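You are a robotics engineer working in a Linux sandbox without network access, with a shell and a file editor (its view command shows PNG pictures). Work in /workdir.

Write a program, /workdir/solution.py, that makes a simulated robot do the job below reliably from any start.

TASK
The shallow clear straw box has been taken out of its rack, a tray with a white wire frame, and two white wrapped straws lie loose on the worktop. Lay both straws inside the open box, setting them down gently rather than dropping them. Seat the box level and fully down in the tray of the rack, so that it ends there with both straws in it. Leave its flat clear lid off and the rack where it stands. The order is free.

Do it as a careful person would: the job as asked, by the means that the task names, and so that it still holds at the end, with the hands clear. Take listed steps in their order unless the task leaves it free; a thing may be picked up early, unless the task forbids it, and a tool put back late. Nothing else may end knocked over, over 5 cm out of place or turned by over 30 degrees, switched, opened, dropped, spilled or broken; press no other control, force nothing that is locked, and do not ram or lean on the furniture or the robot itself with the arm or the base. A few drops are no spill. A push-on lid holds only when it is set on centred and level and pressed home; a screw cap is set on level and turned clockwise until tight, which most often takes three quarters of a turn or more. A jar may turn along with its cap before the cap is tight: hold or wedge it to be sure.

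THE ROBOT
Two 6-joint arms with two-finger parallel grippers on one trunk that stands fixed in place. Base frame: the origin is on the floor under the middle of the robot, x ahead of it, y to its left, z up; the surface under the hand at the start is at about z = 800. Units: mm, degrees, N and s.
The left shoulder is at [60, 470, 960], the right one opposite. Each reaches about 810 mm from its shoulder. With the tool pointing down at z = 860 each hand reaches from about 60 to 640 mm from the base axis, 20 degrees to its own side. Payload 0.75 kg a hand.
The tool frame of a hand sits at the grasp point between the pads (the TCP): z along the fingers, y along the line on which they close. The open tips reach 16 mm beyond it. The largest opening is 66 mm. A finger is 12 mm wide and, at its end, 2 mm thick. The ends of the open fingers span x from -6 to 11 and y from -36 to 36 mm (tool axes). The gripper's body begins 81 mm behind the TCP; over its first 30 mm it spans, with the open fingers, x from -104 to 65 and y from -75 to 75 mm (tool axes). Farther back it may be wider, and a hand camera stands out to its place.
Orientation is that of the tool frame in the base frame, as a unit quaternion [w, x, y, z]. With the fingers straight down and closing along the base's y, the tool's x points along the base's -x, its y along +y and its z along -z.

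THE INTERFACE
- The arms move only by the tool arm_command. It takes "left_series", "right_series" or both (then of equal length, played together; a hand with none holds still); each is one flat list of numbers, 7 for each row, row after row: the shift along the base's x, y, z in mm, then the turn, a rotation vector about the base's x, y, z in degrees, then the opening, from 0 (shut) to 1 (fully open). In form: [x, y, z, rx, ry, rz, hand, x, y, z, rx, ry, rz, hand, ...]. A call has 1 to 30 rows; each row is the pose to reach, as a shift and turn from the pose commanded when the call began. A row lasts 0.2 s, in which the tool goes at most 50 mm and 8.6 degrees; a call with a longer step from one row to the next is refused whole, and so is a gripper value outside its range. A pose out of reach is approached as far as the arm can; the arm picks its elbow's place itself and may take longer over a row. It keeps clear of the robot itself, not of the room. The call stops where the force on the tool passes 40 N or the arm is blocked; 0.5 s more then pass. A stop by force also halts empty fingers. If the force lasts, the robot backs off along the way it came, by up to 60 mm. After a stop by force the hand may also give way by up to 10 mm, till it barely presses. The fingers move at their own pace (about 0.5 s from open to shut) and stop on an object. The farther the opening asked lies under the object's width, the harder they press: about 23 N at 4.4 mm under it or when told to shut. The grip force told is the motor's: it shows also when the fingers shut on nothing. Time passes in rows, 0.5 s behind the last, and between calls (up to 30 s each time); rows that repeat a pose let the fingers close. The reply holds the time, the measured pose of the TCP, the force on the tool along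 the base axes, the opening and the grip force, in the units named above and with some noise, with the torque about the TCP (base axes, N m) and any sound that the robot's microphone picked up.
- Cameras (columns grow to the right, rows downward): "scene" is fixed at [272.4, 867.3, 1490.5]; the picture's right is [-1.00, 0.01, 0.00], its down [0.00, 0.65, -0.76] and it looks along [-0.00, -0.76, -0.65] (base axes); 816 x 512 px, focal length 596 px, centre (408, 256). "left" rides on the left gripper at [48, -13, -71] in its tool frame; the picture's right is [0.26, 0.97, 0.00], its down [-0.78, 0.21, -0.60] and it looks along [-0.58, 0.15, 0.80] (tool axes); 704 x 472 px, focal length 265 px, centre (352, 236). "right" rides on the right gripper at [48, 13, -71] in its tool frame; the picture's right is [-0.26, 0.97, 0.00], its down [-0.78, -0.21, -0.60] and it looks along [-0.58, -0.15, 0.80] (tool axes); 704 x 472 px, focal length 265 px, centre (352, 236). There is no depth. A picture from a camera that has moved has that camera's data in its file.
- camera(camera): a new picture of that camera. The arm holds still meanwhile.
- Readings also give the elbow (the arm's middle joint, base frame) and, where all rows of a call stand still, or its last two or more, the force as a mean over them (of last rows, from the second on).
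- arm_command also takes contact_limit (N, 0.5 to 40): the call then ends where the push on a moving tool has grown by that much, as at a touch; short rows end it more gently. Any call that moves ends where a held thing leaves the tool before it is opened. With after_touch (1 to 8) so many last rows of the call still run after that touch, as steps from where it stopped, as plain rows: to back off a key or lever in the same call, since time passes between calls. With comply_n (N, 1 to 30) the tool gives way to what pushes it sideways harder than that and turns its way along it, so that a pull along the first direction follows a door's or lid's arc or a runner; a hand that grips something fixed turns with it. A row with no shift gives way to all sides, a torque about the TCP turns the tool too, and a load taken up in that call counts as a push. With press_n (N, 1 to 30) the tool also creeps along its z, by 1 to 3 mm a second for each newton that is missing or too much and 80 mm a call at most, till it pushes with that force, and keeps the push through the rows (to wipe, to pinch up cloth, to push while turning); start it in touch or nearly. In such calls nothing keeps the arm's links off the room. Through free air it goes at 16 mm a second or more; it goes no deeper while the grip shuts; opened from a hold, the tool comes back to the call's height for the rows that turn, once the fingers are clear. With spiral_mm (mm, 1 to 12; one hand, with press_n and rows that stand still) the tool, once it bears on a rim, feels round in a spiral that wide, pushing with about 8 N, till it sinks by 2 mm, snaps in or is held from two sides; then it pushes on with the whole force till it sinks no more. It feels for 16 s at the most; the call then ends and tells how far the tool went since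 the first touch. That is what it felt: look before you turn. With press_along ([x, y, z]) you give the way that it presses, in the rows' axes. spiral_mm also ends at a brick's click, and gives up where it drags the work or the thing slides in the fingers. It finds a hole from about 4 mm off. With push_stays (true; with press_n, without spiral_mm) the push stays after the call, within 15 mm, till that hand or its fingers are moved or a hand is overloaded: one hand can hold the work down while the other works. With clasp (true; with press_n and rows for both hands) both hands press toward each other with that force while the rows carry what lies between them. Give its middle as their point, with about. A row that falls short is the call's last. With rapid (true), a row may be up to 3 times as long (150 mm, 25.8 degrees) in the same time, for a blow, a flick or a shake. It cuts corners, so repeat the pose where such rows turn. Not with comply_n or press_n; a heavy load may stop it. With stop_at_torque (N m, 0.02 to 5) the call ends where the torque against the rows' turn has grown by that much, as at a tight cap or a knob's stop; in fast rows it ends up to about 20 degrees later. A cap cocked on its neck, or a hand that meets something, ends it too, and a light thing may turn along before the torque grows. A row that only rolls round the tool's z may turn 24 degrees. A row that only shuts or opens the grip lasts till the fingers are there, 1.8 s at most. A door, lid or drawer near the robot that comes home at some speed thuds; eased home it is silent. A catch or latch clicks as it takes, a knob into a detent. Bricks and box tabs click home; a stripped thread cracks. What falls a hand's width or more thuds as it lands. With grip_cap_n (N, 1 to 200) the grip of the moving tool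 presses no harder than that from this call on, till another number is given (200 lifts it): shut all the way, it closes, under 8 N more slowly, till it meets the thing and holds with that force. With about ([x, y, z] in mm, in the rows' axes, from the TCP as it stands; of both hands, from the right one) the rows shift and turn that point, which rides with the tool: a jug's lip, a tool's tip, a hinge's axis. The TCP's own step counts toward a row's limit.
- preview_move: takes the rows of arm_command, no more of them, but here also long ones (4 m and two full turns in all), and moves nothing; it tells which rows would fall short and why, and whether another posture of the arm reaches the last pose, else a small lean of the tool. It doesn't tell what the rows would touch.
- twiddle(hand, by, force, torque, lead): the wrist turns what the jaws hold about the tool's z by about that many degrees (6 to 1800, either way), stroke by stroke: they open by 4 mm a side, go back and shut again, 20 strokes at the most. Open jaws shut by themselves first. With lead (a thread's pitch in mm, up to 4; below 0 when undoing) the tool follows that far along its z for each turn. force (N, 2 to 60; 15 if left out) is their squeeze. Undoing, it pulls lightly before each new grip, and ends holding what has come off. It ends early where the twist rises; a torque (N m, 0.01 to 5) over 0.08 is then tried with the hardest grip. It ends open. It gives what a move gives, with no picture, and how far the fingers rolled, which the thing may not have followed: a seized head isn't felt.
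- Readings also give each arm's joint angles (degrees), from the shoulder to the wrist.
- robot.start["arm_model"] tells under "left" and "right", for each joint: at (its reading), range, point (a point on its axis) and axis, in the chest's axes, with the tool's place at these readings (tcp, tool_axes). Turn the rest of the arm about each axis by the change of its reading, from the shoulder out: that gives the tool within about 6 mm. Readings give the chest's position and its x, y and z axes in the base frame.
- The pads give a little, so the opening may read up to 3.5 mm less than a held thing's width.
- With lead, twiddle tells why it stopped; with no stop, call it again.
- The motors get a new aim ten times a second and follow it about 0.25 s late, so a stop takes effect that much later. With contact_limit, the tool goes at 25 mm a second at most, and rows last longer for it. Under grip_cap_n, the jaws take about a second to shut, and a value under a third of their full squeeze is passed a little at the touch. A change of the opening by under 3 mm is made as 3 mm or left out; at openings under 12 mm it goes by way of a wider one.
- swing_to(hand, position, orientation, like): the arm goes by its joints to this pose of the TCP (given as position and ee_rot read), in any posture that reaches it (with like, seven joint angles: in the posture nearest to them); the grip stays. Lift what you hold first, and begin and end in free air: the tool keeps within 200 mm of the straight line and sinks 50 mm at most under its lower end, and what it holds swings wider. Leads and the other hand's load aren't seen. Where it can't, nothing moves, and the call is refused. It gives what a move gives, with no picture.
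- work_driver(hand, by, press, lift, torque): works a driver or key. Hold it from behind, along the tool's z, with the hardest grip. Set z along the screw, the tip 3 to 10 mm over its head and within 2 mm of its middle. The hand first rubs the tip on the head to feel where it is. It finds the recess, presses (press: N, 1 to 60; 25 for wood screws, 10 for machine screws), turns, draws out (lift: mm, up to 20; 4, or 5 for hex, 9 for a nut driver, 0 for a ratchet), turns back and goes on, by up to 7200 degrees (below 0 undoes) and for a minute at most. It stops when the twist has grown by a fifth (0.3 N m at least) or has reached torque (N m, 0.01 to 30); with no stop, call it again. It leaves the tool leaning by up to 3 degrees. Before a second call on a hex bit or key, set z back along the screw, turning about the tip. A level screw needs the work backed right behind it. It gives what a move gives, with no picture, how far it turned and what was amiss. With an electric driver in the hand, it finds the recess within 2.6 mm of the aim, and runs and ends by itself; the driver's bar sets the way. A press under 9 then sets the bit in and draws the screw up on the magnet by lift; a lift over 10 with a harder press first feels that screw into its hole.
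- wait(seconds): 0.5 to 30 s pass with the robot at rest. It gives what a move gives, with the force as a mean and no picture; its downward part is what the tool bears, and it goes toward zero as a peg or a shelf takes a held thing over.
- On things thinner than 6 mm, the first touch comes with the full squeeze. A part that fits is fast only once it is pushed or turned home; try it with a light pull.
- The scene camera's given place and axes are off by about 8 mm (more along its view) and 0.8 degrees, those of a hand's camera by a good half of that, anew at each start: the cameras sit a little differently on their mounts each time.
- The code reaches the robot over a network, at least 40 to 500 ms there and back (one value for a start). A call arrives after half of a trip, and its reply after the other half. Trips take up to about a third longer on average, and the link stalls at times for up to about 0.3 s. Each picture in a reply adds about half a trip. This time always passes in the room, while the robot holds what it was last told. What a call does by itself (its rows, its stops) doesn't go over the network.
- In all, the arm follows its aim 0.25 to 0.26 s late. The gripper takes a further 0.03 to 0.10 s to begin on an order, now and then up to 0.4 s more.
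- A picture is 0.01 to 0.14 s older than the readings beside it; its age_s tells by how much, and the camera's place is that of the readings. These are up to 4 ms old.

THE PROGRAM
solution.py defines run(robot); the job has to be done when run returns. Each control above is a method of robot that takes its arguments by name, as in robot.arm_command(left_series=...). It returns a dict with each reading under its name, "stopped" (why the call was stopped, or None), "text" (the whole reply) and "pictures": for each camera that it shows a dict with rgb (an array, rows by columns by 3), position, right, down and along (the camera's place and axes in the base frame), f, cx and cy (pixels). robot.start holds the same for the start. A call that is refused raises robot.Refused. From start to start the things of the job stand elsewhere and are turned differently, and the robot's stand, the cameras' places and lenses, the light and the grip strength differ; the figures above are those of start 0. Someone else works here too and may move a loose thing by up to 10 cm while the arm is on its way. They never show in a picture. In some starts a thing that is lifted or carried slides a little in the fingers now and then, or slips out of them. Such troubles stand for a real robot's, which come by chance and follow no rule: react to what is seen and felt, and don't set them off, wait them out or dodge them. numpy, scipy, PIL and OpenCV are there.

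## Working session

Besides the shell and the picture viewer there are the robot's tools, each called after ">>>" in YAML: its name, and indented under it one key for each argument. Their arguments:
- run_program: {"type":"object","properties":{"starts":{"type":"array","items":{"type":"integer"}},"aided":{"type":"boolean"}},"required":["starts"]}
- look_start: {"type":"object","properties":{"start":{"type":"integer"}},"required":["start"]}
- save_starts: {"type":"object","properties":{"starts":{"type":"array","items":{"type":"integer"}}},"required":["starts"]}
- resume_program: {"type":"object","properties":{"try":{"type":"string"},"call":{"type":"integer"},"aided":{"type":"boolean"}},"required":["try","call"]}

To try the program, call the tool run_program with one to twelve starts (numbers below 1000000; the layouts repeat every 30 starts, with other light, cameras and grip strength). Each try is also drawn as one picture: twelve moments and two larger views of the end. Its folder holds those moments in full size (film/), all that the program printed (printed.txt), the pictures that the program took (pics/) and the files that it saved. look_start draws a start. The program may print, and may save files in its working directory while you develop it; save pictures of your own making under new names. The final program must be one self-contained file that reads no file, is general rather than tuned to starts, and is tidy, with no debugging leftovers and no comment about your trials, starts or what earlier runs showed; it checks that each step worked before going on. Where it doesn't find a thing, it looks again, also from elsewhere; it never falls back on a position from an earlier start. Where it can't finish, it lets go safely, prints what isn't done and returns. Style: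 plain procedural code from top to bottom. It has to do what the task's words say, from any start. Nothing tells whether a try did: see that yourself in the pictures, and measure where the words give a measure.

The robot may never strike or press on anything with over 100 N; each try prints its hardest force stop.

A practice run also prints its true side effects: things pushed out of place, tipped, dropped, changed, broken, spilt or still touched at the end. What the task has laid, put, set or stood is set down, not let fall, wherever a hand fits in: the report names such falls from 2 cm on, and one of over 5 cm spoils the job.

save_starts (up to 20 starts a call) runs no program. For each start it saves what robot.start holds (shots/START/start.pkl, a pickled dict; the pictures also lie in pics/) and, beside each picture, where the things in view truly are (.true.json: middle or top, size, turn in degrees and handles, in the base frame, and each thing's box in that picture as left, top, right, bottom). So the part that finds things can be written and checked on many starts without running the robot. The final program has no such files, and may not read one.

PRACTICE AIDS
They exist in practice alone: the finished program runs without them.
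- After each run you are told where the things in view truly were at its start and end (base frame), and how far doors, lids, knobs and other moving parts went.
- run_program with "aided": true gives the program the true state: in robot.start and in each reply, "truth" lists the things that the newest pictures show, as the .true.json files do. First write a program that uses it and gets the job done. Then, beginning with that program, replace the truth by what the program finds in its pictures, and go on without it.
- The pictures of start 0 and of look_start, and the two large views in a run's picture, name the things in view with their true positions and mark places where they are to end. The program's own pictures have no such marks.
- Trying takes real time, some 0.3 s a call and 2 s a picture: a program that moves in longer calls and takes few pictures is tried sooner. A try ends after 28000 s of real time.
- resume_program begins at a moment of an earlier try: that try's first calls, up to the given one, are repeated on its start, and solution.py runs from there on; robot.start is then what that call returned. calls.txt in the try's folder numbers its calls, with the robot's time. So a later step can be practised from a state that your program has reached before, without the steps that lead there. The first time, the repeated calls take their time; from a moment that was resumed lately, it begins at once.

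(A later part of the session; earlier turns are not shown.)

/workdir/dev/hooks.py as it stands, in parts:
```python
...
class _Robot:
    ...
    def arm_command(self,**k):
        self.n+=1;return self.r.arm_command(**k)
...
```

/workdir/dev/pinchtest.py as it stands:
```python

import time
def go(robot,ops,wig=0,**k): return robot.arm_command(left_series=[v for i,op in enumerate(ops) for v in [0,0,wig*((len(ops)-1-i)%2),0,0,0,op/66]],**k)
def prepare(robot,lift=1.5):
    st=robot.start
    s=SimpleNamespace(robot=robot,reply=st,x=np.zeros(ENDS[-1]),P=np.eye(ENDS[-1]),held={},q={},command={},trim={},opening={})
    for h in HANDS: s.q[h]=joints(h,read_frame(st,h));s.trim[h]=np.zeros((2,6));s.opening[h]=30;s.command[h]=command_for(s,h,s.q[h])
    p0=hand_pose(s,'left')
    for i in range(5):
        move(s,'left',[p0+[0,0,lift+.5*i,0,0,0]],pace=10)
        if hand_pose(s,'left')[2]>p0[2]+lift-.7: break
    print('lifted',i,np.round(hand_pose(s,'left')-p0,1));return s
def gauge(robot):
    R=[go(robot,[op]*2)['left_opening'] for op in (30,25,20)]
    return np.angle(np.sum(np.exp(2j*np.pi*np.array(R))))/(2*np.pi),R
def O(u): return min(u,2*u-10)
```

```bash
cd /workdir && ls runs | tr '\n' ' '; echo; grep -l grip_cap_n runs/*/solution.py; for f in $(grep -l grip_cap_n runs/*/solution.py); do echo "== $f"; grep -n grip_cap_n $f | cut -c1-220; d=$(dirname $f); head -c 2500 $d/printed.txt; done
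```

```text
002_start1 004_start7 005_start7 006_start12 006_start28 006_start3 006_start6 007_start12 007_start3 007_start7 008_start15 009_start15 010_start15 011_start15 012_start15 013_start15 014_start15 015_start15 016_start15 017_start15 018_start15 019_start15 020_start15 021_start15 022_start15 023_start15 024_start0 024_start19 024_start2 024_start22 024_start3 024_start7 025_start0 025_start3 026_start0 027_start0 028_start0 029_start0 030_start0 030_start19 030_start2 030_start22 030_start3 030_start7 031_start19 032_start0 032_start19 032_start3 032_start7 033_start0 034_start0 035_start0 036_start0 037_start19 038_start19 
runs/008_start15/solution.py
runs/009_start15/solution.py
runs/010_start15/solution.py
runs/016_start15/solution.py
runs/036_start0/solution.py
runs/037_start19/solution.py
== runs/008_start15/solution.py
821:    send(s, hand, [s.command[hand]] * (6 if opening == 0 else 2), opening, grip_cap_n=force)
Setback: the fingers closed beside the first straw
Setback: the first straw is not to be seen
Setback: there is no way to take the first straw where it belongs
Setback: there is no way to take the first straw where it belongs
Setback: there is no way to take the first straw where it belongs
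Setback: there is no way to take the first straw where it belongs
Setback: there is no way to take the first straw where it belongs
Setback: there is no way to take the first straw where it belongs
Setback: there is no way to take the first straw where it belongs
Setback: there is no way to take the first straw where it belongs
Setback: there is no way to take the first straw where it belongs
Not done: first straw, second straw, box
== runs/009_start15/solution.py
3:        r=robot.arm_command(left_series=[0,0,0,0,0,0,op/66]*n,grip_cap_n=cap)
7:        robot.arm_command(left_series=[0,0,0,0,0,0,30/66]*2,grip_cap_n=200)
0 2 -> 7.5 18.7 54.3 None 
0 3 -> 8.3 5.0 58.6 None 
0 3 -> 7.5 18.4 63.2 None 
0 3 -> 8.2 4.7 67.5 None 
0 4 -> 8.2 5.4 71.8 None 
0 4 -> 8.2 5.4 76.2 None 
0 4 -> 8.2 6.0 80.5 None 
0 5 -> 8.2 6.2 84.8 None 
0 5 -> 8.2 5.4 89.6 None 
0 3 -> 7.0 3.7 93.9 None 
0 6 -> 7.0 3.9 98.2 None 
0 3 -> 7.0 3.2 102.6 None 
0 7 -> 6.5 8.3 107.1 None 
0 3 -> 7.0 4.3 111.6 None 
0 7 -> 6.0 18.1 116.0 None 
0 3 -> 7.0 3.8 120.5 None 
== runs/010_start15/solution.py
3:        r=robot.arm_command(left_series=[v for op in ops for v in [0,0,0,0,0,0,op/66]],grip_cap_n=cap)
8:        robot.arm_command(left_series=[0,0,0,0,0,0,30/66]*2,grip_cap_n=200)
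[17, 17, 13, 13] 200 -> 12.9 0.1 then 12.9 0.0 52.7
[16, 16, 12, 12] 200 -> 12.1 0.1 then 12.1 0.0 57.0
[15.5, 15.5, 11.5, 11.5] 200 -> 11.2 0.6 then 11.2 1.0 61.5
[15, 15, 11, 11] 200 -> 11.6 0.9 then 11.6 0.2 70.5
[14.5, 14.5, 10.5, 10.5] 200 -> 10.9 0.6 then 11.1 1.2 75.4
[15.5, 15.5, 11.5, 11.5] 200 -> 12.1 0.1 then 12.1 0.0 79.8
[14, 14, 10, 10] 200 -> 10.7 0.8 then 10.0 2.4 84.6
[15.5, 15.5, 11.5, 11.5] 200 -> 11.1 0.1 then 11.1 0.0 88.9
[13.5, 13.5, 9.5, 9.5] 200 -> 9.0 13.5 then 10.0 2.3 93.2
[15.5, 15.5, 11.5, 11.5] 200 -> 11.1 0.0 then 11.1 0.1 97.3
[13, 13, 9, 9] 200 -> 9.5 5.5 then 9.5 5.1 101.8
[15.5, 15.5, 11.5, 11.5] 200 -> 11.6 0.0 then 11.6 0.0 106.1
[12.5, 12.5, 8.5, 8.5] 200 -> 12.2 0.0 then 8.8 4.1 111.5
[15.5, 15.5, 11.5, 11.5] 200 -> 11.9 0.0 then 11.9 0.1 116.0
== runs/016_start15/solution.py
18:        r0=go(robot,[a,a],grip_cap_n=cap);p=r0['left_opening'];op=W-1.3-.6*np.random.rand()
19:        R=[go(robot,[op],grip_cap_n=cap),go(robot,[op]*3),go(robot,[op]*6)]
== runs/036_start0/solution.py
6:        r=go(robot,[24,24],grip_cap_n=cap);time.sleep(rng.random()*.1)
7:        a=go(robot,[0],grip_cap_n=cap);b=go(robot,[0]*3);c=go(robot,[0]*3)
3:22.4/3.4>22.4/3.7>22.4/3.5@5.8 3:22.4/3.4>22.4/3.3>22.4/3.1@5.8 3:22.4/3.2>22.4/2.9>22.4/3.6@5.8 3:22.4/2.8>22.4/3.2>22.4/3.3@5.8 3:22.4/3.1>22.4/2.8>22.4/3.2@5.7 3:22.4/3.4>22.4/3.5>22.4/3.8@5.9 3:22.4/3.5>22.4/3.2>22.4/3.1@5.7 3:22.4/3.0>22.4/2.7>22.4/3.4@5.8 5:22.4/3.3>22.4/3.0>22.4/3.3@5.8 5:22.4/2.8>22.4/2.8>22.0/3.1@5.9 5:22.0/2.8>22.0/3.0>22.0/3.1@5.7 5:22.0/3.1>22.0/2.9>22.0/3.3@5.7 5:22.0/3.7>22.0/3.1>22.0/3.0@5.8 5:16.8/4.5>16.8/3.8>16.8/3.9@6.3 1:21.2/1.2>21.2/1.2>21.2/1.1@5.7 1:21.6/1.5>21.6/1.8>21.6/1.6@5.8 1:21.6/2.2>21.6/1.7>21.6/2.2@5.9 1:22.0/1.6>22.0/1.6>22.0/1.7@5.7
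== runs/037_start19/solution.py
6:        r=go(robot,[24,24],grip_cap_n=cap);time.sleep(rng.random()*.1)
7:        a=go(robot,[0],grip_cap_n=cap);b=go(robot,[0]*3);c=go(robot,[0]*3)
3:9.4/17.5>9.4/17.5>9.4/17.2@3.2 3:10.3/4.9>10.3/4.4>10.3/4.6@2.0 3:9.9/11.1>9.9/10.3>9.9/10.6@2.0 3:9.7/12.6>9.7/12.9>9.7/12.2@2.1 3:9.7/12.4>9.7/12.8>9.7/13.4@2.0 3:9.7/12.9>9.7/12.4>9.7/13.0@1.9 3:9.7/13.3>9.7/13.0>9.7/12.8@2.2 3:9.7/12.9>9.7/12.7>9.7/12.9@2.0 5:9.7/13.1>9.7/12.8>9.7/12.5@2.1 5:9.7/12.5>9.7/13.5>9.7/12.8@2.1 5:9.7/12.5>9.7/13.6>9.7/12.7@2.1 5:9.7/13.2>9.7/12.7>9.7/12.9@2.0 5:9.7/13.2>9.7/12.7>9.7/13.5@2.1 5:9.7/12.9>9.7/12.6>9.7/12.9@2.2 1:10.9/1.2>10.9/1.3>10.9/1.4@1.9 1:9.7/12.5>9.7/12.3>9.7/12.9@2.1 1:10.9/0.6>10.9/0.5>10.9/0.8@1.9 1:9.7/12.3>9.7/12.2>9.7/12.5@2.0
```

```bash
cd /workdir && ls runs/030_start0 runs/009_start15; cat runs/030_start0/printed.txt | head -20; grep -n -E "pinch|jaws|touch|fingers" runs/030_start0/trace.txt | cut -c1-260 | head -40
```

```text
runs/009_start15:
calls.txt
film
film.png
printed.txt
solution.py

runs/030_start0:
calls.txt
film
film.png
looks.pkl
pics
printed.txt
sent.pkl
solution.py
trace.txt
Setback: there is no way to take the box where it belongs
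Setback: there is no way to take the box where it belongs
Setback: there is no way to take the second straw where it belongs
Setback: there is no way to take the second straw where it belongs
Setback: there is no way to take the second straw where it belongs
Setback: there is no way to take the second straw where it belongs
Setback: there is no way to take the second straw where it belongs
Setback: there is no way to take the second straw where it belongs
Setback: there is no way to take the second straw where it belongs
Not done: second straw, box
24:#15 fingers l 30 -> 30.0 0.1 [274.8 246.4 860.1  31.9   0.1   0.4]
27:#26 touch l [276.2 243.8 815.8  31.9   0.   -0.1] True z [9.4 8.1 6.3 5.6 3.9 2.7 2.4 0.9 0.8] Fz [ 5.9  5.9  6.9  6.3  5.9  6.5  6.7 10.5  2.3] err [ 0.3  0.4  0.8 -0.1 -0.1 -0.1]
28:#27 fingers l 18.1 -> 18.4 0.8 [276.8 243.8 816.6  31.8  -0.2  -0.3]
29:   jaws [10.71, 10.9] 10.4 8.7 1.8s
30:#28 pinch 10.90 -> 10.4 8.7 [276.8 243.8 816.7  32.   -0.2  -0.3]
42:#47 touch l [438.  155.6 821.6  71.1   1.4   0.1] True z [ 7.9  6.   4.8  2.6  2.4  2.   0.3 -0.3 -1.1 -1.2 -1.3] Fz [ 5.7  5.8  6.5  4.5  4.5  6.3  4.3  5.8  5.5 10.8 -1.3] err [-0.3  0.2 -1.3  0.2  0.  -0.1]
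43:#48 fingers l 19 -> 18.4 0.0 [437.7 155.8 820.3  71.3   1.4  -0. ]
46:#51 fingers l 66.0 -> 66.0 0.0 [412.5 142.  950.   71.4   1.3  -0.5]
72:#65 fingers l 30 -> 30.0 0.0 [442.5 382.9 859.6 -78.7  -0.2   0.2]
75:#77 touch l [442.2 384.2 815.2 -78.7   0.    0.1] True z [10.2  9.2  7.2  6.   4.5  2.4  2.   0.3  0.2 -0. ] Fz [ 4.7  4.9  2.9  4.6  6.   5.2  5.3  7.3 11.8  0.3] err [ 0.3  1.  -0.  -0.3  0.   0.1]
76:#78 fingers l 18.1 -> 18.4 0.0 [442.5 385.  815.4 -79.   -0.1   0.1]
77:   jaws [10.71, 10.9] 11.2 2.3 1.3s
78:#79 pinch 10.90 -> 11.2 2.3 [442.8 385.5 815.5 -78.4   0.1   0.2]
88:#95 touch l [ 466.2  150.6  819.  -107.7    0.    -0.3] True z [6.  4.3 3.6 3.2 1.7 1.4 1.4 1.4 1.2] Fz [ 4.1  5.8  2.9  3.5  4.9  5.8  5.6  7.4 -4.1] err [-0.7  1.9  1.2  0.3  0.3 -0.3]
89:#96 fingers l 19.2 -> 19.2 0.1 [ 465.3  152.3  820.6 -107.4    0.2   -0.5]
92:#99 fingers l 66.0 -> 66.0 0.0 [ 487.5  170.1  950.4 -107.2    0.2   -0.3]
120:#113 fingers l 28 -> 28.0 0.0 [394.6 145.6 876.3 -87.2  -0.    0.2]
123:#116 fingers l 0 -> 2.4 23.2 [394.3 144.7 835.1 -87.4   0.1  -0.5]
134:#133 touch l [ 258.1  150.3  834.3 -119.3   -0.     0.7] True z [8.  7.  4.7 3.7 2.7 2.  1.9 1.9 1.8] Fz [ 5.   5.7  5.   6.8  5.8  6.7  9.2 12.2 -3.2] err [-0.4  0.9  1.8  0.2 -0.   0.2]
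135:#134 fingers l 16 -> 16.0 0.0 [ 257.7  151.2  836.1 -119.2   -0.1    0.9]
138:#137 fingers l 66.0 -> 66.0 0.0 [ 317.8  168.4 1003.4 -119.    -0.4    1.5]
166:#151 fingers r 28 -> 28.0 0.0 [371.6 120.1 873.7  60.9 -29.7   0.8]
170:#155 fingers r 0 -> 2.4 23.4 [373.6 118.1 836.6  60.9 -30.2   0.2]
183:#174 touch r [ 457.3 -138.7  840.7   -8.9  -30.4   -0.5] True z [9.3 5.9 4.6 3.  1.6 1.5 1.1 0.6 0.4] Fz [ 3.6  3.4  4.5  5.1  5.9  5.7  5.2  7.1 -2.6] err [ 0.2 -0.7  0.4 -0.  -0.1 -0.3]
184:#175 fingers r 16 -> 16.0 0.0 [ 457.6 -139.2  841.2   -9.   -30.7   -0.8]
188:#178 fingers r 66.0 -> 65.6 0.0 [ 444.3 -145.4 1008.9   20.4    5.4   -0.2]
```

```bash
cd /workdir && sed -n 22,34p runs/030_start0/calls.txt | cut -c1-200; for r in 031_start19 032_start0 033_start0 034_start0 035_start0; do echo "== $r"; sed -n '/^def run/,$p' runs/$r/solution.py | head -20 | cut -c1-200; head -c 700 runs/$r/printed.txt; done; cat > solution.py <<'E'
def run(robot):
    r=robot.wait(seconds=0.5)
    print(r['left_opening'],r['left_grasp_force'])
E
```

```text
22 48.2 s arm_command
23 49.1 s arm_command
24 50.0 s arm_command
25 50.9 s arm_command
26 51.8 s arm_command
27 53.1 s arm_command
28 54.9 s arm_command
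29 57.2 s arm_command
30 62.1 s arm_command
31 68.2 s arm_command
32 68.4 s camera
33 68.7 s camera
34 69.0 s camera
== 031_start19
def run(robot):
    rng=np.random.default_rng(1)
    go(robot,[30,30],2.5)
    for ask in (9.6,9.6,9.3,9.0):
      o=[]
      for i in range(6):
        go(robot,[66,66]);r=go(robot,[rng.uniform(17,19)]*2);time.sleep(rng.random()*.1)
        a=go(robot,[ask]);b=go(robot,[ask]*3)
        o.append('%.1f: %.1f/%.1f@%.1f %.1f/%.1f@%.1f |'%(r['left_opening'],a['left_opening'],a['left_grasp_force'],a['clock']-r['clock'],b['left_opening'],b['left_grasp_force'],b['clock']-a['clock'])
      print(ask,*o)
9.6 18.3: 10.3/13.3@1.1 10.3/13.5@1.4 | 17.6: 10.7/5.3@1.1 10.7/5.3@1.4 | 18.1: 10.1/13.2@1.2 10.1/13.7@1.5 | 18.5: 10.7/5.9@1.2 10.7/5.8@1.5 | 18.3: 10.7/6.3@1.2 10.7/6.7@1.5 | 18.1: 10.1/13.9@1.5 10.1/13.3@1.4 |
9.6 17.8: 10.9/4.4@1.3 10.9/3.9@1.4 | 17.4: 10.7/6.0@1.3 10.7/5.6@1.4 | 17.2: 10.1/13.6@1.2 10.1/13.2@1.5 | 17.2: 10.5/6.9@1.3 10.5/6.7@1.4 | 18.7: 10.7/5.2@1.3 10.7/5.5@1.4 | 18.5: 10.7/6.6@1.1 10.7/6.0@1.4 |
9.3 19.1: 10.5/7.9@1.3 10.5/7.3@1.4 | 18.7: 10.7/5.6@1.3 10.7/5.0@1.4 | 17.2: 10.5/7.3@1.3 10.5/7.5@1.5 | 18.3: 10.5/6.4@1.3 10.5/6.6@1.4 | 18.5: 10.7/6.8@1.4 10.7/5.7@1.4 | 18.7: 10.7/5.5@1.3 10.7/4.8@1.4 |
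9.0 17.0: 10.5/7.4@1.3 10.5/7.7@1.4 | 17.4: 10.7/5.9@1.1 10.7/5.6@1.== 032_start0
def run(robot):
    rng=np.random.default_rng(1);D=[]
    r=go(robot,[30,30])
    for i in range(110):
        pre=rng.uniform(15,30);ask=rng.uniform(8,12);time.sleep(rng.random()*.1)
        p=go(robot,[pre]*2);time.sleep(rng.random()*.1)
        a=go(robot,[ask]);b=go(robot,[ask])
        D.append([r['left_opening'],pre,p['left_opening'],p['clock']-r['clock'],ask,a['left_opening'],a['left_grasp_force'],a['clock']-p['clock'],b['left_opening'],b['clock']-a['clock']]);r=b
    np.save('D.npy',np.array(D))
== 033_start0
def run(robot):
    rng=np.random.default_rng();o=[]
    for i in range(36):
        go(robot,[19,19]);go(robot,[66,66],8);R=[]
        for op in (40,35,30): R.append(go(robot,[op]*2)['left_opening'])
        r=go(robot,[30]*3,-8);time.sleep(rng.random()*.1)
        ph=np.angle(np.sum(np.exp(2j*np.pi*np.array(R))))/(2*np.pi)
        stop=9.3+(ph-9.3)%1+.15;ask=min(stop,2*stop-10)
        a=go(robot,[ask]*2);b=go(robot,[ask]*2)
        o.append((stop-.15,b['left_opening'],a['left_grasp_force'],b['left_grasp_force'],a['clock']-r['clock'],i))
    go(robot,[19,19])
    print(' '.join('%.2f:%.1f/%.1f/%.1f%s'%(*x[:4],'' if x[4]<2.2 else '*%.1f#%d'%x[4:]) for x in sorted(o)))
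9.46:11.6/4.9/4.0 9.54:9.6/0.2/1.3 9.54:9.6/0.4/1.1 9.54:9.6/0.5/1.0 9.54:9.6/0.8/0.7 9.54:9.6/0.9/1.1 9.54:9.6/0.9/1.1 9.54:9.6/1.0/1.2 9.54:9.6/1.2/1.4 9.54:9.6/1.3/1.1 9.54:9.6/1.3/1.3 9.66:8.0/18.6/18.7 9.66:9.6/0.2/0.4 9.66:9.6/0.2/0.7 9.66:9.6/0.4/0.7 9.66:9.6/0.7/1.0 9.66:10.0/1.1/1.1 9.66:10.0/1.3/1.3 9.66:10.0/2.4/1.6 9.94:9.6/0.1/0.0 9.94:10.0/0.8/0.9 10.06:8.8/19.0/17.0 10.06:10.0/0.0/0.0 10.06:10.0/0.0/0.0 10.06:10.0/0.0/0.1 10.06:10.0/0.0/0.1 10.06:10.0/0.1/0.0 10.06:10.0/0.1/0.0 10.06:10.0/0.1/0.0 10.06:10.0/0.1/0.1 10.06:10.0/0.1/0.1 10.06:10.0/0.1/0.1 10.06:10.0/0.1/0.1 10.06:10.0/0.1/0.1 10.06:10.0/0.2/0.2 10.06:10.0/0.8/0.4
== 034_start0
def run(robot):
    rng=np.random.default_rng();o=[];z0=robot.start['left_position'][2]
    for i in range(30):
        go(robot,[19,19]);go(robot,[66,66]);R=[]
        for op in (40,35,30): R.append(go(robot,[op]*2)['left_opening'])
        r=go(robot,[30]);time.sleep(rng.random()*.1)
        ph=np.angle(np.sum(np.exp(2j*np.pi*np.array(R))))/(2*np.pi)
        stop=9.3+(ph-9.3)%1+.15;ask=min(stop,2*stop-10)
        a=go(robot,[ask]*2);b=go(robot,[ask]*2)
        o.append((stop-.15,b['left_opening'],a['left_grasp_force'],b['left_grasp_force'],a['clock']-r['clock'],i))
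    go(robot,[19,19])
    print('dz %.1f'%(b['left_position'][2]-z0),' '.join('%.2f:%.1f/%.1f/%.1f%s'%(*x[:4],'' if x[4]<2.2 else '*%.1f#%d'%x[4:]) for x in o))
dz 0.1 9.40:12.0/6.1/5.5 10.10:12.4/5.0/5.1 9.94:11.6/4.5/4.6 9.30:10.4/10.8/10.2 9.80:10.8/5.1/8.7 9.40:10.4/10.2/10.0 9.46:10.4/10.3/9.7 9.74:10.8/9.1/8.5 9.60:12.0/5.1/4.6 9.94:8.8/19.9/17.4 10.06:10.0/0.4/0.0 9.66:10.0/0.9/1.0*5.9#11 9.66:10.0/1.5/1.4 9.66:10.0/0.9/1.8 9.66:10.0/1.1/1.1 9.54:10.0/1.4/1.6 9.54:10.0/1.8/1.8 9.66:10.0/1.1/0.8*6.0#17 10.06:10.0/0.1/1.0 10.06:10.0/0.5/0.1 10.06:10.0/0.3/0.4 9.66:10.0/1.4/1.0 9.66:10.0/1.5/1.2 9.66:10.0/1.6/1.3 9.46:7.6/20.7/20.8 9.54:9.2/0.1/0.0 9.66:9.6/0.0/0.1 10.06:10.0/0.0/0.0 9.54:9.2/0.0/0.1 9.94:10.0/0.1/0.1
== 035_start0
def run(robot):
    rng=np.random.default_rng();o=[];z0=robot.start['left_position'][2]
    for i in range(12):
        r=go(robot,[30],1)
        if r['left_position'][2]>z0+1.0: break
    print('lift',i+1,r['left_position'][2]-z0)
    for i in range(40):
        go(robot,[19,19]);go(robot,[66,66]);R=[]
        for op in (40,35,30): R.append(go(robot,[op]*2)['left_opening'])
        r=go(robot,[30]);time.sleep(rng.random()*.1)
        ph=np.angle(np.sum(np.exp(2j*np.pi*np.array(R))))/(2*np.pi)
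        stop=9.3+(ph-9.3)%1+.15;ask=min(stop,2*stop-10)
        a=go(robot,[ask]*2);b=go(robot,[ask]*2)
        o.append((stop-.15,b['left_opening'],a['left_grasp_force'],b['left_grasp_force'],a['clock']-r['clock'],i))
        if b['left_grasp_force']>14: print(R,r['left_opening']);break
    go(robot,[19,19])
    print('dz %.1f'%(b['left_position'][2]-z0),' '.join('%.2f:%.1f/%.1f/%.1f%s'%(*x[:4],'' if x[4]<2.2 else '*%.1f#%d'%x[4:]) for x in o))
lift 12 1.2000000000000455
[40.0, 35.2, 30.0] 30.0
dz 2.2 10.06:8.8/17.7/17.0
```

>>> resume_program:
  try: "030_start0"
  call: 28

```text
start 0: the program ran to its end; ended at 56 s after 1 calls; force stops 0; side effects: straw is still touched; picture: runs/039_start0/film.png
truly, at the start (base frame, mm): wrapped straw middle [271.0, 240.0, 803.0], turned -58.0 degrees; clear straw box middle [450.0, 151.0, 820.0], turned -177.0 degrees; wrapped straw middle [439.0, 387.0, 803.0], turned -169.0 degrees; cup rack top [443.0, -75.0, 804.0], turned -100.0 degrees; cup rack middle [464.0, -79.0, 904.0], turned -100.0 degrees; bottle cap middle [616.0, 491.0, 917.0], turned -30.0 degrees; bottle cap middle [671.0, 449.0, 954.0], turned -20.0 degrees
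truly, at the end (base frame, mm): wrapped straw middle [271.0, 240.0, 803.0], turned -58.0 degrees; clear straw box middle [450.0, 151.0, 820.0], turned -177.0 degrees; wrapped straw middle [439.0, 387.0, 803.0], turned -169.0 degrees; cup rack top [443.0, -75.0, 804.0], turned -100.0 degrees; straw box lid middle [330.0, -500.0, 802.0], turned -90.0 degrees; cup rack middle [464.0, -79.0, 904.0], turned -100.0 degrees; left sink cupboard door middle [239.0, 179.0, 435.0], turned to 0.0 degrees (shut 0.0, open 108.0); sesame oil bottle middle [616.0, 491.0, 870.0], turned -30.0 degrees; bottle cap middle [616.0, 491.0, 917.0], turned -30.0 degrees
truly, parts that move: left sink cupboard door turns from 0 (shut) to 108 (open) degrees: 0 at the start, 0 to 0 on the way, 0 at the end
11.2 2.0
```

```bash
cd /workdir && sed -n 27,46p runs/030_start0/trace.txt | cut -c1-220;  sed -n 75,92p runs/030_start0/trace.txt | cut -c1-220
```

```text
#26 touch l [276.2 243.8 815.8  31.9   0.   -0.1] True z [9.4 8.1 6.3 5.6 3.9 2.7 2.4 0.9 0.8] Fz [ 5.9  5.9  6.9  6.3  5.9  6.5  6.7 10.5  2.3] err [ 0.3  0.4  0.8 -0.1 -0.1 -0.1]
#27 fingers l 18.1 -> 18.4 0.8 [276.8 243.8 816.6  31.8  -0.2  -0.3]
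   jaws [10.71, 10.9] 10.4 8.7 1.8s
#28 pinch 10.90 -> 10.4 8.7 [276.8 243.8 816.7  32.   -0.2  -0.3]
#29 move l [276.8 243.8 836.7  32.   -0.2  -0.3] err [-0.3  0.6 -0.2 -0.1 -0.   0.2] F [0.5, -1.8, -2.2] op 11.2 1.7 t 57.2
#30 move l [439.6 155.6 866.5  72.2  -0.3   0.1] err [ 0.3 -0.3  1.5  0.2 -0.1 -0. ] F [-2.6, 1.7, -1.8] op 11.2 1.6 t 62.1
#31 move r [273.1  50.  971.   15.3 -43.3   0. ] err [-1.  -0.2 -2.1  0.   0.3 -0.1] F [-0.1, -1.2, -2.2] op 66.0 0.1 t 68.2
   register right [ 4.4  2.4 -0.2  0.4 -0.1 -0.7] 
#34 LOOK 3 ['scene', 'left', 'right'] hunt ['box'] 2.7s
     rack   s-r [ 444.1  -72.5  800.4 -100.3    0.1   -0. ]  t23/0.1 | t79/0.5 ERR [ 1.1  2.5  0.4 -0.3  0. ]
     box    slr [451.7 152.  799.9   2.4   0.2   0.2]  t82/0.6 69 56 30 | t159/0.8 143 78 23 146 12 11 ERR [ 1.8  0.9 -0.1 -0.6  0. ]
     first  slr [439.  149.9 850.2 164.   -0.   -1.9] left t15/0.4 | t39/0.7 ERR [ 4.  -0.2 -1.8  1.   0. ]
     second slr [441.3 387.3 799.6  11.4   0.    0.1]  t51/1.0 | t118/1.0 ERR [ 2.3  0.2 -0.4  0.4  0. ]
#35 move l [438.  155.6 868.6  71.1   1.4   0.1] err [ 1.3 -0.8  0.5 -0.   0.1 -0.1] F [4.0, -2.9, -0.2] op 11.2 1.9 t 73.7
#36 move l [438.  155.6 832.6  71.1   1.4   0.1] err [-0.5  0.5 -1.4  0.  -0.1  0.2] F [4.9, -3.9, -0.8] op 11.2 1.6 t 76.2
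#47 touch l [438.  155.6 821.6  71.1   1.4   0.1] True z [ 7.9  6.   4.8  2.6  2.4  2.   0.3 -0.3 -1.1 -1.2 -1.3] Fz [ 5.7  5.8  6.5  4.5  4.5  6.3  4.3  5.8  5.5 10.8 -1.3] err [-0.3  0.2 -1.3  0.2  0.  -0.1]
#48 fingers l 19 -> 18.4 0.0 [437.7 155.8 820.3  71.3   1.4  -0. ]
#49 move l [437.7 155.8 880.   71.3   1.4  -0. ] err [-0.1  0.4  1.1  0.3  0.1 -0.2] F [-0.1, 0.5, -1.3] op 18.4 0.0 t 90.9
#50 move l [412.5 141.1 949.4  71.6   1.5  -0.2] err [-0.4  0.6  0.5 -0.1  0.  -0.1] F [0.1, -1.1, -1.8] op 18.4 0.0 t 93.5
#51 fingers l 66.0 -> 66.0 0.0 [412.5 142.  950.   71.4   1.3  -0.5]
#77 touch l [442.2 384.2 815.2 -78.7   0.    0.1] True z [10.2  9.2  7.2  6.   4.5  2.4  2.   0.3  0.2 -0. ] Fz [ 4.7  4.9  2.9  4.6  6.   5.2  5.3  7.3 11.8  0.3] err [ 0.3  1.  -0.  -0.3  0.   0.1]
#78 fingers l 18.1 -> 18.4 0.0 [442.5 385.  815.4 -79.   -0.1   0.1]
   jaws [10.71, 10.9] 11.2 2.3 1.3s
#79 pinch 10.90 -> 11.2 2.3 [442.8 385.5 815.5 -78.4   0.1   0.2]
#80 move l [442.8 385.5 835.5 -78.4   0.1   0.2] err [ 2.  -0.3  1.  -0.1 -0.  -0. ] F [9.2, -3.4, 1.0] op 11.2 1.5 t 150.7
#81 move l [ 465.8  150.   865.7 -107.8    0.1   -0.1] err [-0.6 -0.5 -0.4  0.3 -0.  -0.1] F [-4.1, 2.6, -2.7] op 11.2 2.8 t 155.9
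#82 move r [314.5  13.1 974.9  43.4 -44.    0. ] err [-0.1 -0.  -1.  -0.3  0.3 -0.1] F [0.1, -2.4, -3.5] op 66.0 0.1 t 161.7
#85 LOOK 8 ['scene', 'left', 'right'] hunt ['box'] 2.5s
     rack   slr [ 444.1  -74.9  800.5 -100.    -0.    -0.1]  t21/0.1 | t77/0.3 ERR [1.2 0.1 0.5 0.  0. ]
     box    slr [452.4 151.6 799.8   2.5   0.2   0.1]  t90/0.7 77 53 19 | t198/0.8 185 78 8 185 46 31 ERR [ 1.5  0.6 -0.2 -0.5  0. ]
     first  s-r [436.2 152.7 804.2 161.1  -0.6  -0.1] box t39/0.9 | t77/1.0 ERR [2.2 0.7 0.2 0.1 0. ]
     second slr [464.8 152.1 850.  -17.4   0.3   0.3] left t10/0.4 | t37/0.4 ERR [ 1.8  1.1 -0.  -0.4  0. ]
#86 move l [ 466.2  150.6  830.  -107.7    0.    -0.3] err [ 0.8  0.8 -1.5 -0.1  0.  -0. ] F [2.2, -0.7, -1.4] op 11.2 2.1 t 167.6
#95 touch l [ 466.2  150.6  819.  -107.7    0.    -0.3] True z [6.  4.3 3.6 3.2 1.7 1.4 1.4 1.4 1.2] Fz [ 4.1  5.8  2.9  3.5  4.9  5.8  5.6  7.4 -4.1] err [-0.7  1.9  1.2  0.3  0.3 -0.3]
#96 fingers l 19.2 -> 19.2 0.1 [ 465.3  152.3  820.6 -107.4    0.2   -0.5]
#97 move l [ 465.3  152.3  880.  -107.4    0.2   -0.5] err [ 1.3 -0.2  0.6  0.1 -0.   0.1] F [2.6, -1.7, -1.6] op 19.2 0.0 t 180.9
#98 move l [ 487.2  169.7  950.1 -107.3    0.1   -0.3] err [0.2 0.4 0.1 0.  0.1 0.1] F [0.6, -0.4, -2.3] op 19.2 0.0 t 183.5
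#99 fingers l 66.0 -> 66.0 0.0 [ 487.5  170.1  950.4 -107.2    0.2   -0.3]
```

>>> resume_program:
  try: "030_start0"
  call: 99

```text
start 0: the program ran to its end; ended at 186 s after 1 calls; force stops 0; side effects: straw broken; picture: runs/040_start0/film.png
truly, at the start (base frame, mm): wrapped straw middle [271.0, 240.0, 803.0], turned -58.0 degrees; clear straw box middle [450.0, 151.0, 820.0], turned -177.0 degrees; wrapped straw middle [439.0, 387.0, 803.0], turned -169.0 degrees; cup rack top [443.0, -75.0, 804.0], turned -100.0 degrees; cup rack middle [464.0, -79.0, 904.0], turned -100.0 degrees; bottle cap middle [616.0, 491.0, 917.0], turned -30.0 degrees; bottle cap middle [671.0, 449.0, 954.0], turned -20.0 degrees
truly, at the end (base frame, mm): wrapped straw middle [435.0, 152.0, 807.0], turned -19.0 degrees; clear straw box middle [451.0, 150.0, 820.0], turned -177.0 degrees; wrapped straw middle [464.0, 154.0, 807.0], turned 163.0 degrees; cup rack top [443.0, -75.0, 804.0], turned -100.0 degrees; cup rack middle [464.0, -79.0, 904.0], turned -100.0 degrees; bottle cap middle [671.0, 449.0, 954.0], turned -20.0 degrees; vinegar bottle middle [671.0, 449.0, 880.0], turned -20.0 degrees; bottle cap middle [616.0, 491.0, 917.0], turned -30.0 degrees; sesame oil bottle middle [616.0, 491.0, 870.0], turned -30.0 degrees; bottle cap middle [663.0, 506.0, 930.0], turned -50.0 degrees; bottle cap middle [731.0, 463.0, 981.0], turned 2.0 degrees; chilli oil bottle middle [663.0, 506.0, 877.0], turned -50.0 degrees; oyster sauce bottle middle [731.0, 463.0, 897.0], turned 2.0 degrees; soy sauce bottle middle [711.0, 531.0, 930.0], turned -10.0 degrees; turntable tray middle [691.0, 528.0, 820.0], turned to -0.0 degrees (shut 0.0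, open 360.0); spice turntable middle [691.0, 528.0, 805.0], turned -90.0 degrees
truly, parts that move: left sink cupboard door turns from 0 (shut) to 108 (open) degrees: 0 at the start, 0 to 0 on the way, 0 at the end; turntable tray turns from 0 (shut) to 360 (open) degrees: -0 at the start, -0 to -0 on the way, -0 at the end
66.0 0.1
```

>>> resume_program:
  try: "030_start0"
  call: 51

```text
start 0: the program ran to its end; ended at 96 s after 1 calls; force stops 0; side effects: straw broken; picture: runs/041_start0/film.png
truly, at the start (base frame, mm): wrapped straw middle [271.0, 240.0, 803.0], turned -58.0 degrees; clear straw box middle [450.0, 151.0, 820.0], turned -177.0 degrees; wrapped straw middle [439.0, 387.0, 803.0], turned -169.0 degrees; cup rack top [443.0, -75.0, 804.0], turned -100.0 degrees; cup rack middle [464.0, -79.0, 904.0], turned -100.0 degrees; bottle cap middle [616.0, 491.0, 917.0], turned -30.0 degrees; bottle cap middle [671.0, 449.0, 954.0], turned -20.0 degrees
truly, at the end (base frame, mm): wrapped straw middle [434.0, 152.0, 807.0], turned -19.0 degrees; clear straw box middle [451.0, 151.0, 820.0], turned -177.0 degrees; wrapped straw middle [439.0, 387.0, 803.0], turned -169.0 degrees; cup rack top [443.0, -75.0, 804.0], turned -100.0 degrees; cup rack middle [464.0, -79.0, 904.0], turned -100.0 degrees; bottle cap middle [671.0, 449.0, 954.0], turned -20.0 degrees; bottle cap middle [616.0, 491.0, 917.0], turned -30.0 degrees; vinegar bottle middle [671.0, 449.0, 880.0], turned -20.0 degrees; sesame oil bottle middle [616.0, 491.0, 870.0], turned -30.0 degrees; bottle cap middle [663.0, 506.0, 930.0], turned -50.0 degrees
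truly, parts that move: left sink cupboard door turns from 0 (shut) to 108 (open) degrees: 0 at the start, 0 to 0 on the way, 0 at the end
66.0 0.1
```

>>> resume_program:
  try: "030_start0"
  call: 80

```text
start 0: the program ran to its end; ended at 152 s after 1 calls; force stops 0; side effects: straw broken; straw is still touched; picture: runs/042_start0/film.png
truly, at the start (base frame, mm): wrapped straw middle [271.0, 240.0, 803.0], turned -58.0 degrees; clear straw box middle [450.0, 151.0, 820.0], turned -177.0 degrees; wrapped straw middle [439.0, 387.0, 803.0], turned -169.0 degrees; cup rack top [443.0, -75.0, 804.0], turned -100.0 degrees; cup rack middle [464.0, -79.0, 904.0], turned -100.0 degrees; bottle cap middle [616.0, 491.0, 917.0], turned -30.0 degrees; bottle cap middle [671.0, 449.0, 954.0], turned -20.0 degrees
truly, at the end (base frame, mm): wrapped straw middle [434.0, 152.0, 807.0], turned -19.0 degrees; clear straw box middle [451.0, 151.0, 820.0], turned -177.0 degrees; wrapped straw middle [441.0, 387.0, 824.0], turned -168.0 degrees; cup rack top [443.0, -75.0, 804.0], turned -100.0 degrees; sesame oil bottle middle [616.0, 491.0, 870.0], turned -30.0 degrees; bottle cap middle [616.0, 491.0, 917.0], turned -30.0 degrees; vinegar bottle middle [671.0, 449.0, 880.0], turned -20.0 degrees; chilli oil bottle middle [663.0, 506.0, 877.0], turned -50.0 degrees; bottle cap middle [671.0, 449.0, 954.0], turned -20.0 degrees; bottle cap middle [663.0, 506.0, 930.0], turned -50.0 degrees; pepper jar middle [638.0, 578.0, 863.0], turned -90.0 degrees; jar lid middle [638.0, 578.0, 902.0], turned -90.0 degrees; turntable tray middle [691.0, 528.0, 820.0], turned to -0.0 degrees (shut 0.0, open 360.0); spice turntable middle [691.0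, 528.0, 805.0], turned -90.0 degrees; oyster sauce bottle middle [731.0, 463.0, 897.0], turned 2.0 degrees; soy sauce bottle middle [711.0, 531.0, 930.0], turned -10.0 degrees
truly, parts that move: turntable tray turns from 0 (shut) to 360 (open) degrees: -0 at the start, -0 to -0 on the way, -0 at the end
11.2 2.2
```

>>> resume_program:
  try: "030_start0"
  call: 36

```text
start 0: the program ran to its end; ended at 78 s after 1 calls; force stops 0; side effects: straw is still touched; picture: runs/043_start0/film.png
truly, at the start (base frame, mm): wrapped straw middle [271.0, 240.0, 803.0], turned -58.0 degrees; clear straw box middle [450.0, 151.0, 820.0], turned -177.0 degrees; wrapped straw middle [439.0, 387.0, 803.0], turned -169.0 degrees; cup rack top [443.0, -75.0, 804.0], turned -100.0 degrees; cup rack middle [464.0, -79.0, 904.0], turned -100.0 degrees; bottle cap middle [616.0, 491.0, 917.0], turned -30.0 degrees; bottle cap middle [671.0, 449.0, 954.0], turned -20.0 degrees
truly, at the end (base frame, mm): wrapped straw middle [434.0, 152.0, 818.0], turned -19.0 degrees; clear straw box middle [450.0, 151.0, 820.0], turned -177.0 degrees; wrapped straw middle [439.0, 387.0, 803.0], turned -169.0 degrees; cup rack top [443.0, -75.0, 804.0], turned -100.0 degrees; cup rack middle [464.0, -79.0, 904.0], turned -100.0 degrees; vinegar bottle middle [671.0, 449.0, 880.0], turned -20.0 degrees; sesame oil bottle middle [616.0, 491.0, 870.0], turned -30.0 degrees; bottle cap middle [616.0, 491.0, 917.0], turned -30.0 degrees; bottle cap middle [671.0, 449.0, 954.0], turned -20.0 degrees; chilli oil bottle middle [663.0, 506.0, 877.0], turned -50.0 degrees; oyster sauce bottle middle [731.0, 463.0, 897.0], turned 2.0 degrees; bottle cap middle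 [663.0, 506.0, 930.0], turned -50.0 degrees; potato middle [773.0, -69.0, 675.0], turned -25.0 degrees; potato middle [734.0, -120.0, 671.0], turned -18.0 degrees; left sink cupboard door middle [239.0, 179.0, 435.0], turned to 0.0 degrees (shut 0.0, open 108.0); carrot scrap middle [804.0, 26.0, 622.0], turned -163.0 degrees
truly, parts that move: left sink cupboard door turns from 0 (shut) to 108 (open) degrees: 0 at the start, 0 to 0 on the way, 0 at the end
11.2 1.9
```

>>> resume_program:
  try: "030_start0"
  call: 47

```text
start 0: the program ran to its end; ended at 88 s after 1 calls; force stops 0; side effects: straw broken; picture: runs/044_start0/film.png
truly, at the start (base frame, mm): wrapped straw middle [271.0, 240.0, 803.0], turned -58.0 degrees; clear straw box middle [450.0, 151.0, 820.0], turned -177.0 degrees; wrapped straw middle [439.0, 387.0, 803.0], turned -169.0 degrees; cup rack top [443.0, -75.0, 804.0], turned -100.0 degrees; cup rack middle [464.0, -79.0, 904.0], turned -100.0 degrees; bottle cap middle [616.0, 491.0, 917.0], turned -30.0 degrees; bottle cap middle [671.0, 449.0, 954.0], turned -20.0 degrees
truly, at the end (base frame, mm): wrapped straw middle [434.0, 152.0, 807.0], turned -19.0 degrees; clear straw box middle [451.0, 151.0, 820.0], turned -177.0 degrees; wrapped straw middle [439.0, 387.0, 803.0], turned -169.0 degrees; cup rack top [443.0, -75.0, 804.0], turned -100.0 degrees; cup rack middle [464.0, -79.0, 904.0], turned -100.0 degrees; vinegar bottle middle [671.0, 449.0, 880.0], turned -20.0 degrees; sesame oil bottle middle [616.0, 491.0, 870.0], turned -30.0 degrees; bottle cap middle [616.0, 491.0, 917.0], turned -30.0 degrees; bottle cap middle [671.0, 449.0, 954.0], turned -20.0 degrees; chilli oil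 bottle middle [663.0, 506.0, 877.0], turned -50.0 degrees; potato middle [773.0, -69.0, 675.0], turned -25.0 degrees; oyster sauce bottle middle [731.0, 463.0, 897.0], turned 2.0 degrees; bottle cap middle [663.0, 506.0, 930.0], turned -50.0 degrees; left sink cupboard door middle [239.0, 179.0, 435.0], turned to 0.0 degrees (shut 0.0, open 108.0); potato middle [734.0, -120.0, 671.0], turned -18.0 degrees; carrot scrap middle [804.0, 26.0, 622.0], turned -163.0 degrees
truly, parts that move: left sink cupboard door turns from 0 (shut) to 108 (open) degrees: 0 at the start, 0 to 0 on the way, 0 at the end
11.2 0.1
```

```bash
cd /workdir && sed -n 35,50p runs/030_start0/calls.txt | cut -c1-200; cat > solution.py <<'E'
def run(robot):
    r=robot.start
    print(r['left_opening'],r['left_grasp_force'],r['left_ft_force'],r['left_position'],r['text'][:300])
    r=robot.wait(seconds=0.5)
    print(r['left_opening'],r['left_grasp_force'],r['left_ft_force'],r['left_position'])
E
```

```text
35 73.7 s arm_command
36 76.2 s arm_command
37 77.1 s arm_command
38 78.1 s arm_command
39 79.0 s arm_command
40 79.9 s arm_command
41 80.8 s arm_command
42 81.7 s arm_command
43 82.6 s arm_command
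44 83.5 s arm_command
45 84.4 s arm_command
46 85.3 s arm_command
47 86.9 s arm_command
48 88.0 s arm_command
49 90.9 s arm_command
50 93.5 s arm_command
```

>>> resume_program:
  try: "030_start0"
  call: 44

```text
start 0: the program ran to its end; ended at 85 s after 1 calls; force stops 0; side effects: straw box is still touched; straw is still touched; picture: runs/045_start0/film.png
truly, at the start (base frame, mm): wrapped straw middle [271.0, 240.0, 803.0], turned -58.0 degrees; clear straw box middle [450.0, 151.0, 820.0], turned -177.0 degrees; wrapped straw middle [439.0, 387.0, 803.0], turned -169.0 degrees; cup rack top [443.0, -75.0, 804.0], turned -100.0 degrees; cup rack middle [464.0, -79.0, 904.0], turned -100.0 degrees; bottle cap middle [616.0, 491.0, 917.0], turned -30.0 degrees; bottle cap middle [671.0, 449.0, 954.0], turned -20.0 degrees
truly, at the end (base frame, mm): wrapped straw middle [434.0, 152.0, 807.0], turned -19.0 degrees; clear straw box middle [450.0, 151.0, 820.0], turned -177.0 degrees; wrapped straw middle [439.0, 387.0, 803.0], turned -169.0 degrees; cup rack top [443.0, -75.0, 804.0], turned -100.0 degrees; cup rack middle [464.0, -79.0, 904.0], turned -100.0 degrees; vinegar bottle middle [671.0, 449.0, 880.0], turned -20.0 degrees; sesame oil bottle middle [616.0, 491.0, 870.0], turned -30.0 degrees; bottle cap middle [616.0, 491.0, 917.0], turned -30.0 degrees; bottle cap middle [671.0, 449.0, 954.0], turned -20.0 degrees; chilli oil bottle middle [663.0, 506.0, 877.0], turned -50.0 degrees; potato middle [773.0, -69.0, 675.0], turned -25.0 degrees; oyster sauce bottle middle [731.0, 463.0, 897.0], turned 2.0 degrees; left sink cupboard door middle [239.0, 179.0, 435.0], turned to 0.0 degrees (shut 0.0, open 108.0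); bottle cap middle [663.0, 506.0, 930.0], turned -50.0 degrees; potato middle [734.0, -120.0, 671.0], turned -18.0 degrees; carrot scrap middle [804.0, 26.0, 622.0], turned -163.0 degrees
truly, parts that move: left sink cupboard door turns from 0 (shut) to 108 (open) degrees: 0 at the start, 0 to 0 on the way, 0 at the end
11.2 1.6 [2.1, -3.2, 5.0] [437.4, 160.8, 822.1] clock: 83.5
left_position: [437.4, 160.8, 822.1]
left_ee_rot: [-0.012, -0.574, 0.818, 0.019]
left_ft_force: [2.1, -3.2, 5.0]
left_wrist_torque: [0.32, 0.27, -0.05]
left_opening: 11.2
left_grasp_force: 1.6
left_joint angles: [39.0, 37.8, 0.0, 79.9, 0.9, 64.9, 108.7]
left_elbow: [239.1, 324.9, 1161.1]
11.2 1.5 [1.8, -1.5, 5.1] [437.2, 160.7, 821.4]
```

>>> resume_program:
  try: "030_start0"
  call: 46

```text
start 0: the program ran to its end; ended at 87 s after 1 calls; force stops 0; side effects: straw box is still touched; straw is still touched; picture: runs/046_start0/film.png
truly, at the start (base frame, mm): wrapped straw middle [271.0, 240.0, 803.0], turned -58.0 degrees; clear straw box middle [450.0, 151.0, 820.0], turned -177.0 degrees; wrapped straw middle [439.0, 387.0, 803.0], turned -169.0 degrees; cup rack top [443.0, -75.0, 804.0], turned -100.0 degrees; cup rack middle [464.0, -79.0, 904.0], turned -100.0 degrees; bottle cap middle [616.0, 491.0, 917.0], turned -30.0 degrees; bottle cap middle [671.0, 449.0, 954.0], turned -20.0 degrees
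truly, at the end (base frame, mm): wrapped straw middle [434.0, 152.0, 807.0], turned -19.0 degrees; clear straw box middle [450.0, 151.0, 820.0], turned -177.0 degrees; wrapped straw middle [439.0, 387.0, 803.0], turned -169.0 degrees; cup rack top [443.0, -75.0, 804.0], turned -100.0 degrees; cup rack middle [464.0, -79.0, 904.0], turned -100.0 degrees; vinegar bottle middle [671.0, 449.0, 880.0], turned -20.0 degrees; sesame oil bottle middle [616.0, 491.0, 870.0], turned -30.0 degrees; bottle cap middle [616.0, 491.0, 917.0], turned -30.0 degrees; bottle cap middle [671.0, 449.0, 954.0], turned -20.0 degrees; chilli oil bottle middle [663.0, 506.0, 877.0], turned -50.0 degrees; potato middle [773.0, -69.0, 675.0], turned -25.0 degrees; oyster sauce bottle middle [731.0, 463.0, 897.0], turned 2.0 degrees; left sink cupboard door middle [239.0, 179.0, 435.0], turned to 0.0 degrees (shut 0.0, open 108.0); bottle cap middle [663.0, 506.0, 930.0], turned -50.0 degrees; potato middle [734.0, -120.0, 671.0], turned -18.0 degrees; carrot scrap middle [804.0, 26.0, 622.0], turned -163.0 degrees
truly, parts that move: left sink cupboard door turns from 0 (shut) to 108 (open) degrees: 0 at the start, 0 to 0 on the way, 0 at the end
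11.2 1.7 [2.0, -2.3, 9.8] [437.6, 160.6, 821.3] clock: 85.3
left_position: [437.6, 160.6, 821.3]
left_ee_rot: [-0.012, -0.574, 0.818, 0.018]
left_ft_force: [2.0, -2.3, 9.8]
left_wrist_torque: [0.3, 0.31, -0.05]
left_opening: 11.2
left_grasp_force: 1.7
left_joint angles: [39.0, 37.8, 0.0, 79.9, 0.9, 64.6, 108.7]
left_elbow: [239.1, 324.9, 1160.1]

11.2 2.1 [2.3, -2.2, 10.5] [437.7, 160.6, 821.2]
```

```bash
cd /workdir && cat > solution.py <<'E'
def run(robot):
    r=robot.start
    print(r['text'][:900])
    print({k:v for k,v in r.items() if k not in('pictures','arm_model','text') and 'right' not in k})
    for op in (20,11,20,10.2,20,9,20,8,20,7,20,6):
        r=robot.arm_command(left_series=[0,0,0,0,0,0,op/66]*2)
        if op<20: print(op,r['left_opening'],r['left_grasp_force'],r['clock'])
E
```

```text
(no output)
```

>>> resume_program:
  try: "030_start0"
  call: 47

```text
start 0: the program ran to its end; ended at 105 s after 12 calls; force stops 0; side effects: straw broken; straw is still touched; picture: runs/047_start0/film.png
truly, at the start (base frame, mm): wrapped straw middle [271.0, 240.0, 803.0], turned -58.0 degrees; clear straw box middle [450.0, 151.0, 820.0], turned -177.0 degrees; wrapped straw middle [439.0, 387.0, 803.0], turned -169.0 degrees; cup rack top [443.0, -75.0, 804.0], turned -100.0 degrees; cup rack middle [464.0, -79.0, 904.0], turned -100.0 degrees; bottle cap middle [616.0, 491.0, 917.0], turned -30.0 degrees; bottle cap middle [671.0, 449.0, 954.0], turned -20.0 degrees
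truly, at the end (base frame, mm): wrapped straw middle [435.0, 151.0, 807.0], turned -18.0 degrees; clear straw box middle [451.0, 151.0, 820.0], turned -177.0 degrees; wrapped straw middle [439.0, 387.0, 803.0], turned -169.0 degrees; cup rack top [443.0, -75.0, 804.0], turned -100.0 degrees; cup rack middle [464.0, -79.0, 904.0], turned -100.0 degrees; vinegar bottle middle [671.0, 449.0, 880.0], turned -20.0 degrees; sesame oil bottle middle [616.0, 491.0, 870.0], turned -30.0 degrees; bottle cap middle [616.0, 491.0, 917.0], turned -30.0 degrees; bottle cap middle [671.0, 449.0, 954.0], turned -20.0 degrees; chilli oil bottle middle [663.0, 506.0, 877.0], turned -50.0 degrees; potato middle [773.0, -69.0, 675.0], turned -25.0 degrees; oyster sauce bottle middle [731.0, 463.0, 897.0], turned 2.0 degrees; bottle cap middle [663.0, 506.0, 930.0], turned -50.0 degrees; potato middle [734.0, -120.0, 671.0], turned -18.0 degrees; left sink cupboard door middle [239.0, 179.0, 435.0], turned to 0.0 degrees (shut 0.0, open 108.0); carrot scrap middle [804.0, 26.0, 622.0], turned -163.0 degrees
truly, parts that move: left sink cupboard door turns from 0 (shut) to 108 (open) degrees: 0 at the start, 0 to 0 on the way, 0 at the end
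clock: 86.9
left_position: [437.8, 160.6, 821.2]
left_ee_rot: [-0.012, -0.574, 0.818, 0.018]
left_ft_force: [0.2, -1.7, -2.0]
left_wrist_torque: [-0.07, 0.06, 0.02]
left_opening: 8.0
left_grasp_force: 22.5
left_joint angles: [39.0, 37.8, 0.0, 79.9, 0.9, 64.6, 108.7]
left_elbow: [240.1, 324.9, 1160.1]
right_position: [270.9, 50.7, 972.6]
right_ee_rot: [0.367, -0.128, 0.92, 0.048]
right_ft_force: [0.5, 0.9, -0.4]
right_wrist_torque: [-0.02, 0.0, 0.04]
right_opening: 66.0
right_grasp_force: 0.0
right_joint angles: [80.8, 29.5, 0.0, 74.7, -44.5, 62.8, 81.5]
right_elbow: [92.0, -273.0, 1192.0]
left joints allow a turn about the tool's z of: [280.0, -60.0]
chest position: [0.0, 0.1, 960.0]
chest axes: [[1.0, 0.0, 0.0], [0.0, 1.0, 0.0], [0.0, 0.0, 1.0]]
{'stopped': None, 'clock': 86.9, 'left_position': [437.8, 160.6, 821.2], 'left_ee_rot': [-0.012, -0.574, 0.818, 0.018], 'left_ft_force': [0.2, -1.7, -2.0], 'left_wrist_torque': [-0.07, 0.06, 0.02], 'left_opening': 8.0, 'left_grasp_force': 22.5, 'left_joint angles': [39.0, 37.8, 0.0, 79.9, 0.9, 64.6, 108.7], 'left_elbow': [240.1, 324.9, 1160.1], "left joints allow a turn about the tool's z of": [280.0, -60.0], 'chest position': [0.0, 0.1, 960.0], 'chest axes': [[1.0, 0.0, 0.0], [0.0, 1.0, 0.0], [0.0, 0.0, 1.0]]}
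11 10.4 0.0 89.1
10.2 10.4 0.1 91.7
9 9.2 0.1 95.3
8 8.8 2.4 98.6
7 7.6 14.2 101.8
6 7.6 15.4 104.7
```

```bash
cd /workdir && cat src/a_head.py src/b_vision.py src/c_plan.py src/d_move.py dev/pinchtest.py > dev/ptbase.py && cat dev/ptbase.py - > solution.py <<'E'
def run(robot):
    prepare(robot)
    r=go(robot,[0]*4);print(r['left_opening'],r['left_grasp_force'])
    for op in (20,10.2,20,9,20,8):
        r=go(robot,[op]*2)
        if op<20: print(op,r['left_opening'],r['left_grasp_force'],r['clock'])
E
```

```text
(no output)
```

>>> resume_program:
  try: "030_start0"
  call: 25

```text
start 0: the program ran to its end; ended at 68 s after 11 calls; force stops 0; side effects: straw broken; straw is still touched; picture: runs/048_start0/film.png
truly, at the start (base frame, mm): wrapped straw middle [271.0, 240.0, 803.0], turned -58.0 degrees; clear straw box middle [450.0, 151.0, 820.0], turned -177.0 degrees; wrapped straw middle [439.0, 387.0, 803.0], turned -169.0 degrees; cup rack top [443.0, -75.0, 804.0], turned -100.0 degrees; cup rack middle [464.0, -79.0, 904.0], turned -100.0 degrees; bottle cap middle [616.0, 491.0, 917.0], turned -30.0 degrees; bottle cap middle [671.0, 449.0, 954.0], turned -20.0 degrees
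truly, at the end (base frame, mm): wrapped straw middle [270.0, 241.0, 803.0], turned -58.0 degrees; clear straw box middle [450.0, 151.0, 820.0], turned -177.0 degrees; wrapped straw middle [439.0, 387.0, 803.0], turned -169.0 degrees; cup rack top [443.0, -75.0, 804.0], turned -100.0 degrees; straw box lid middle [330.0, -500.0, 802.0], turned -90.0 degrees; cup rack middle [464.0, -79.0, 904.0], turned -100.0 degrees; left sink cupboard door middle [239.0, 179.0, 435.0], turned to 0.0 degrees (shut 0.0, open 108.0); sesame oil bottle middle [616.0, 491.0, 870.0], turned -30.0 degrees; bottle cap middle [616.0, 491.0, 917.0], turned -30.0 degrees
truly, parts that move: left sink cupboard door turns from 0 (shut) to 108 (open) degrees: 0 at the start, 0 to 0 on the way, 0 at the end
lifted 3 [-0.5  0.4  2.4  0.1 -0.  -0. ]
7.2 23.3
10.2 10.0 0.2 62.9
9 8.4 0.5 65.5
8 8.4 2.3 67.9
```

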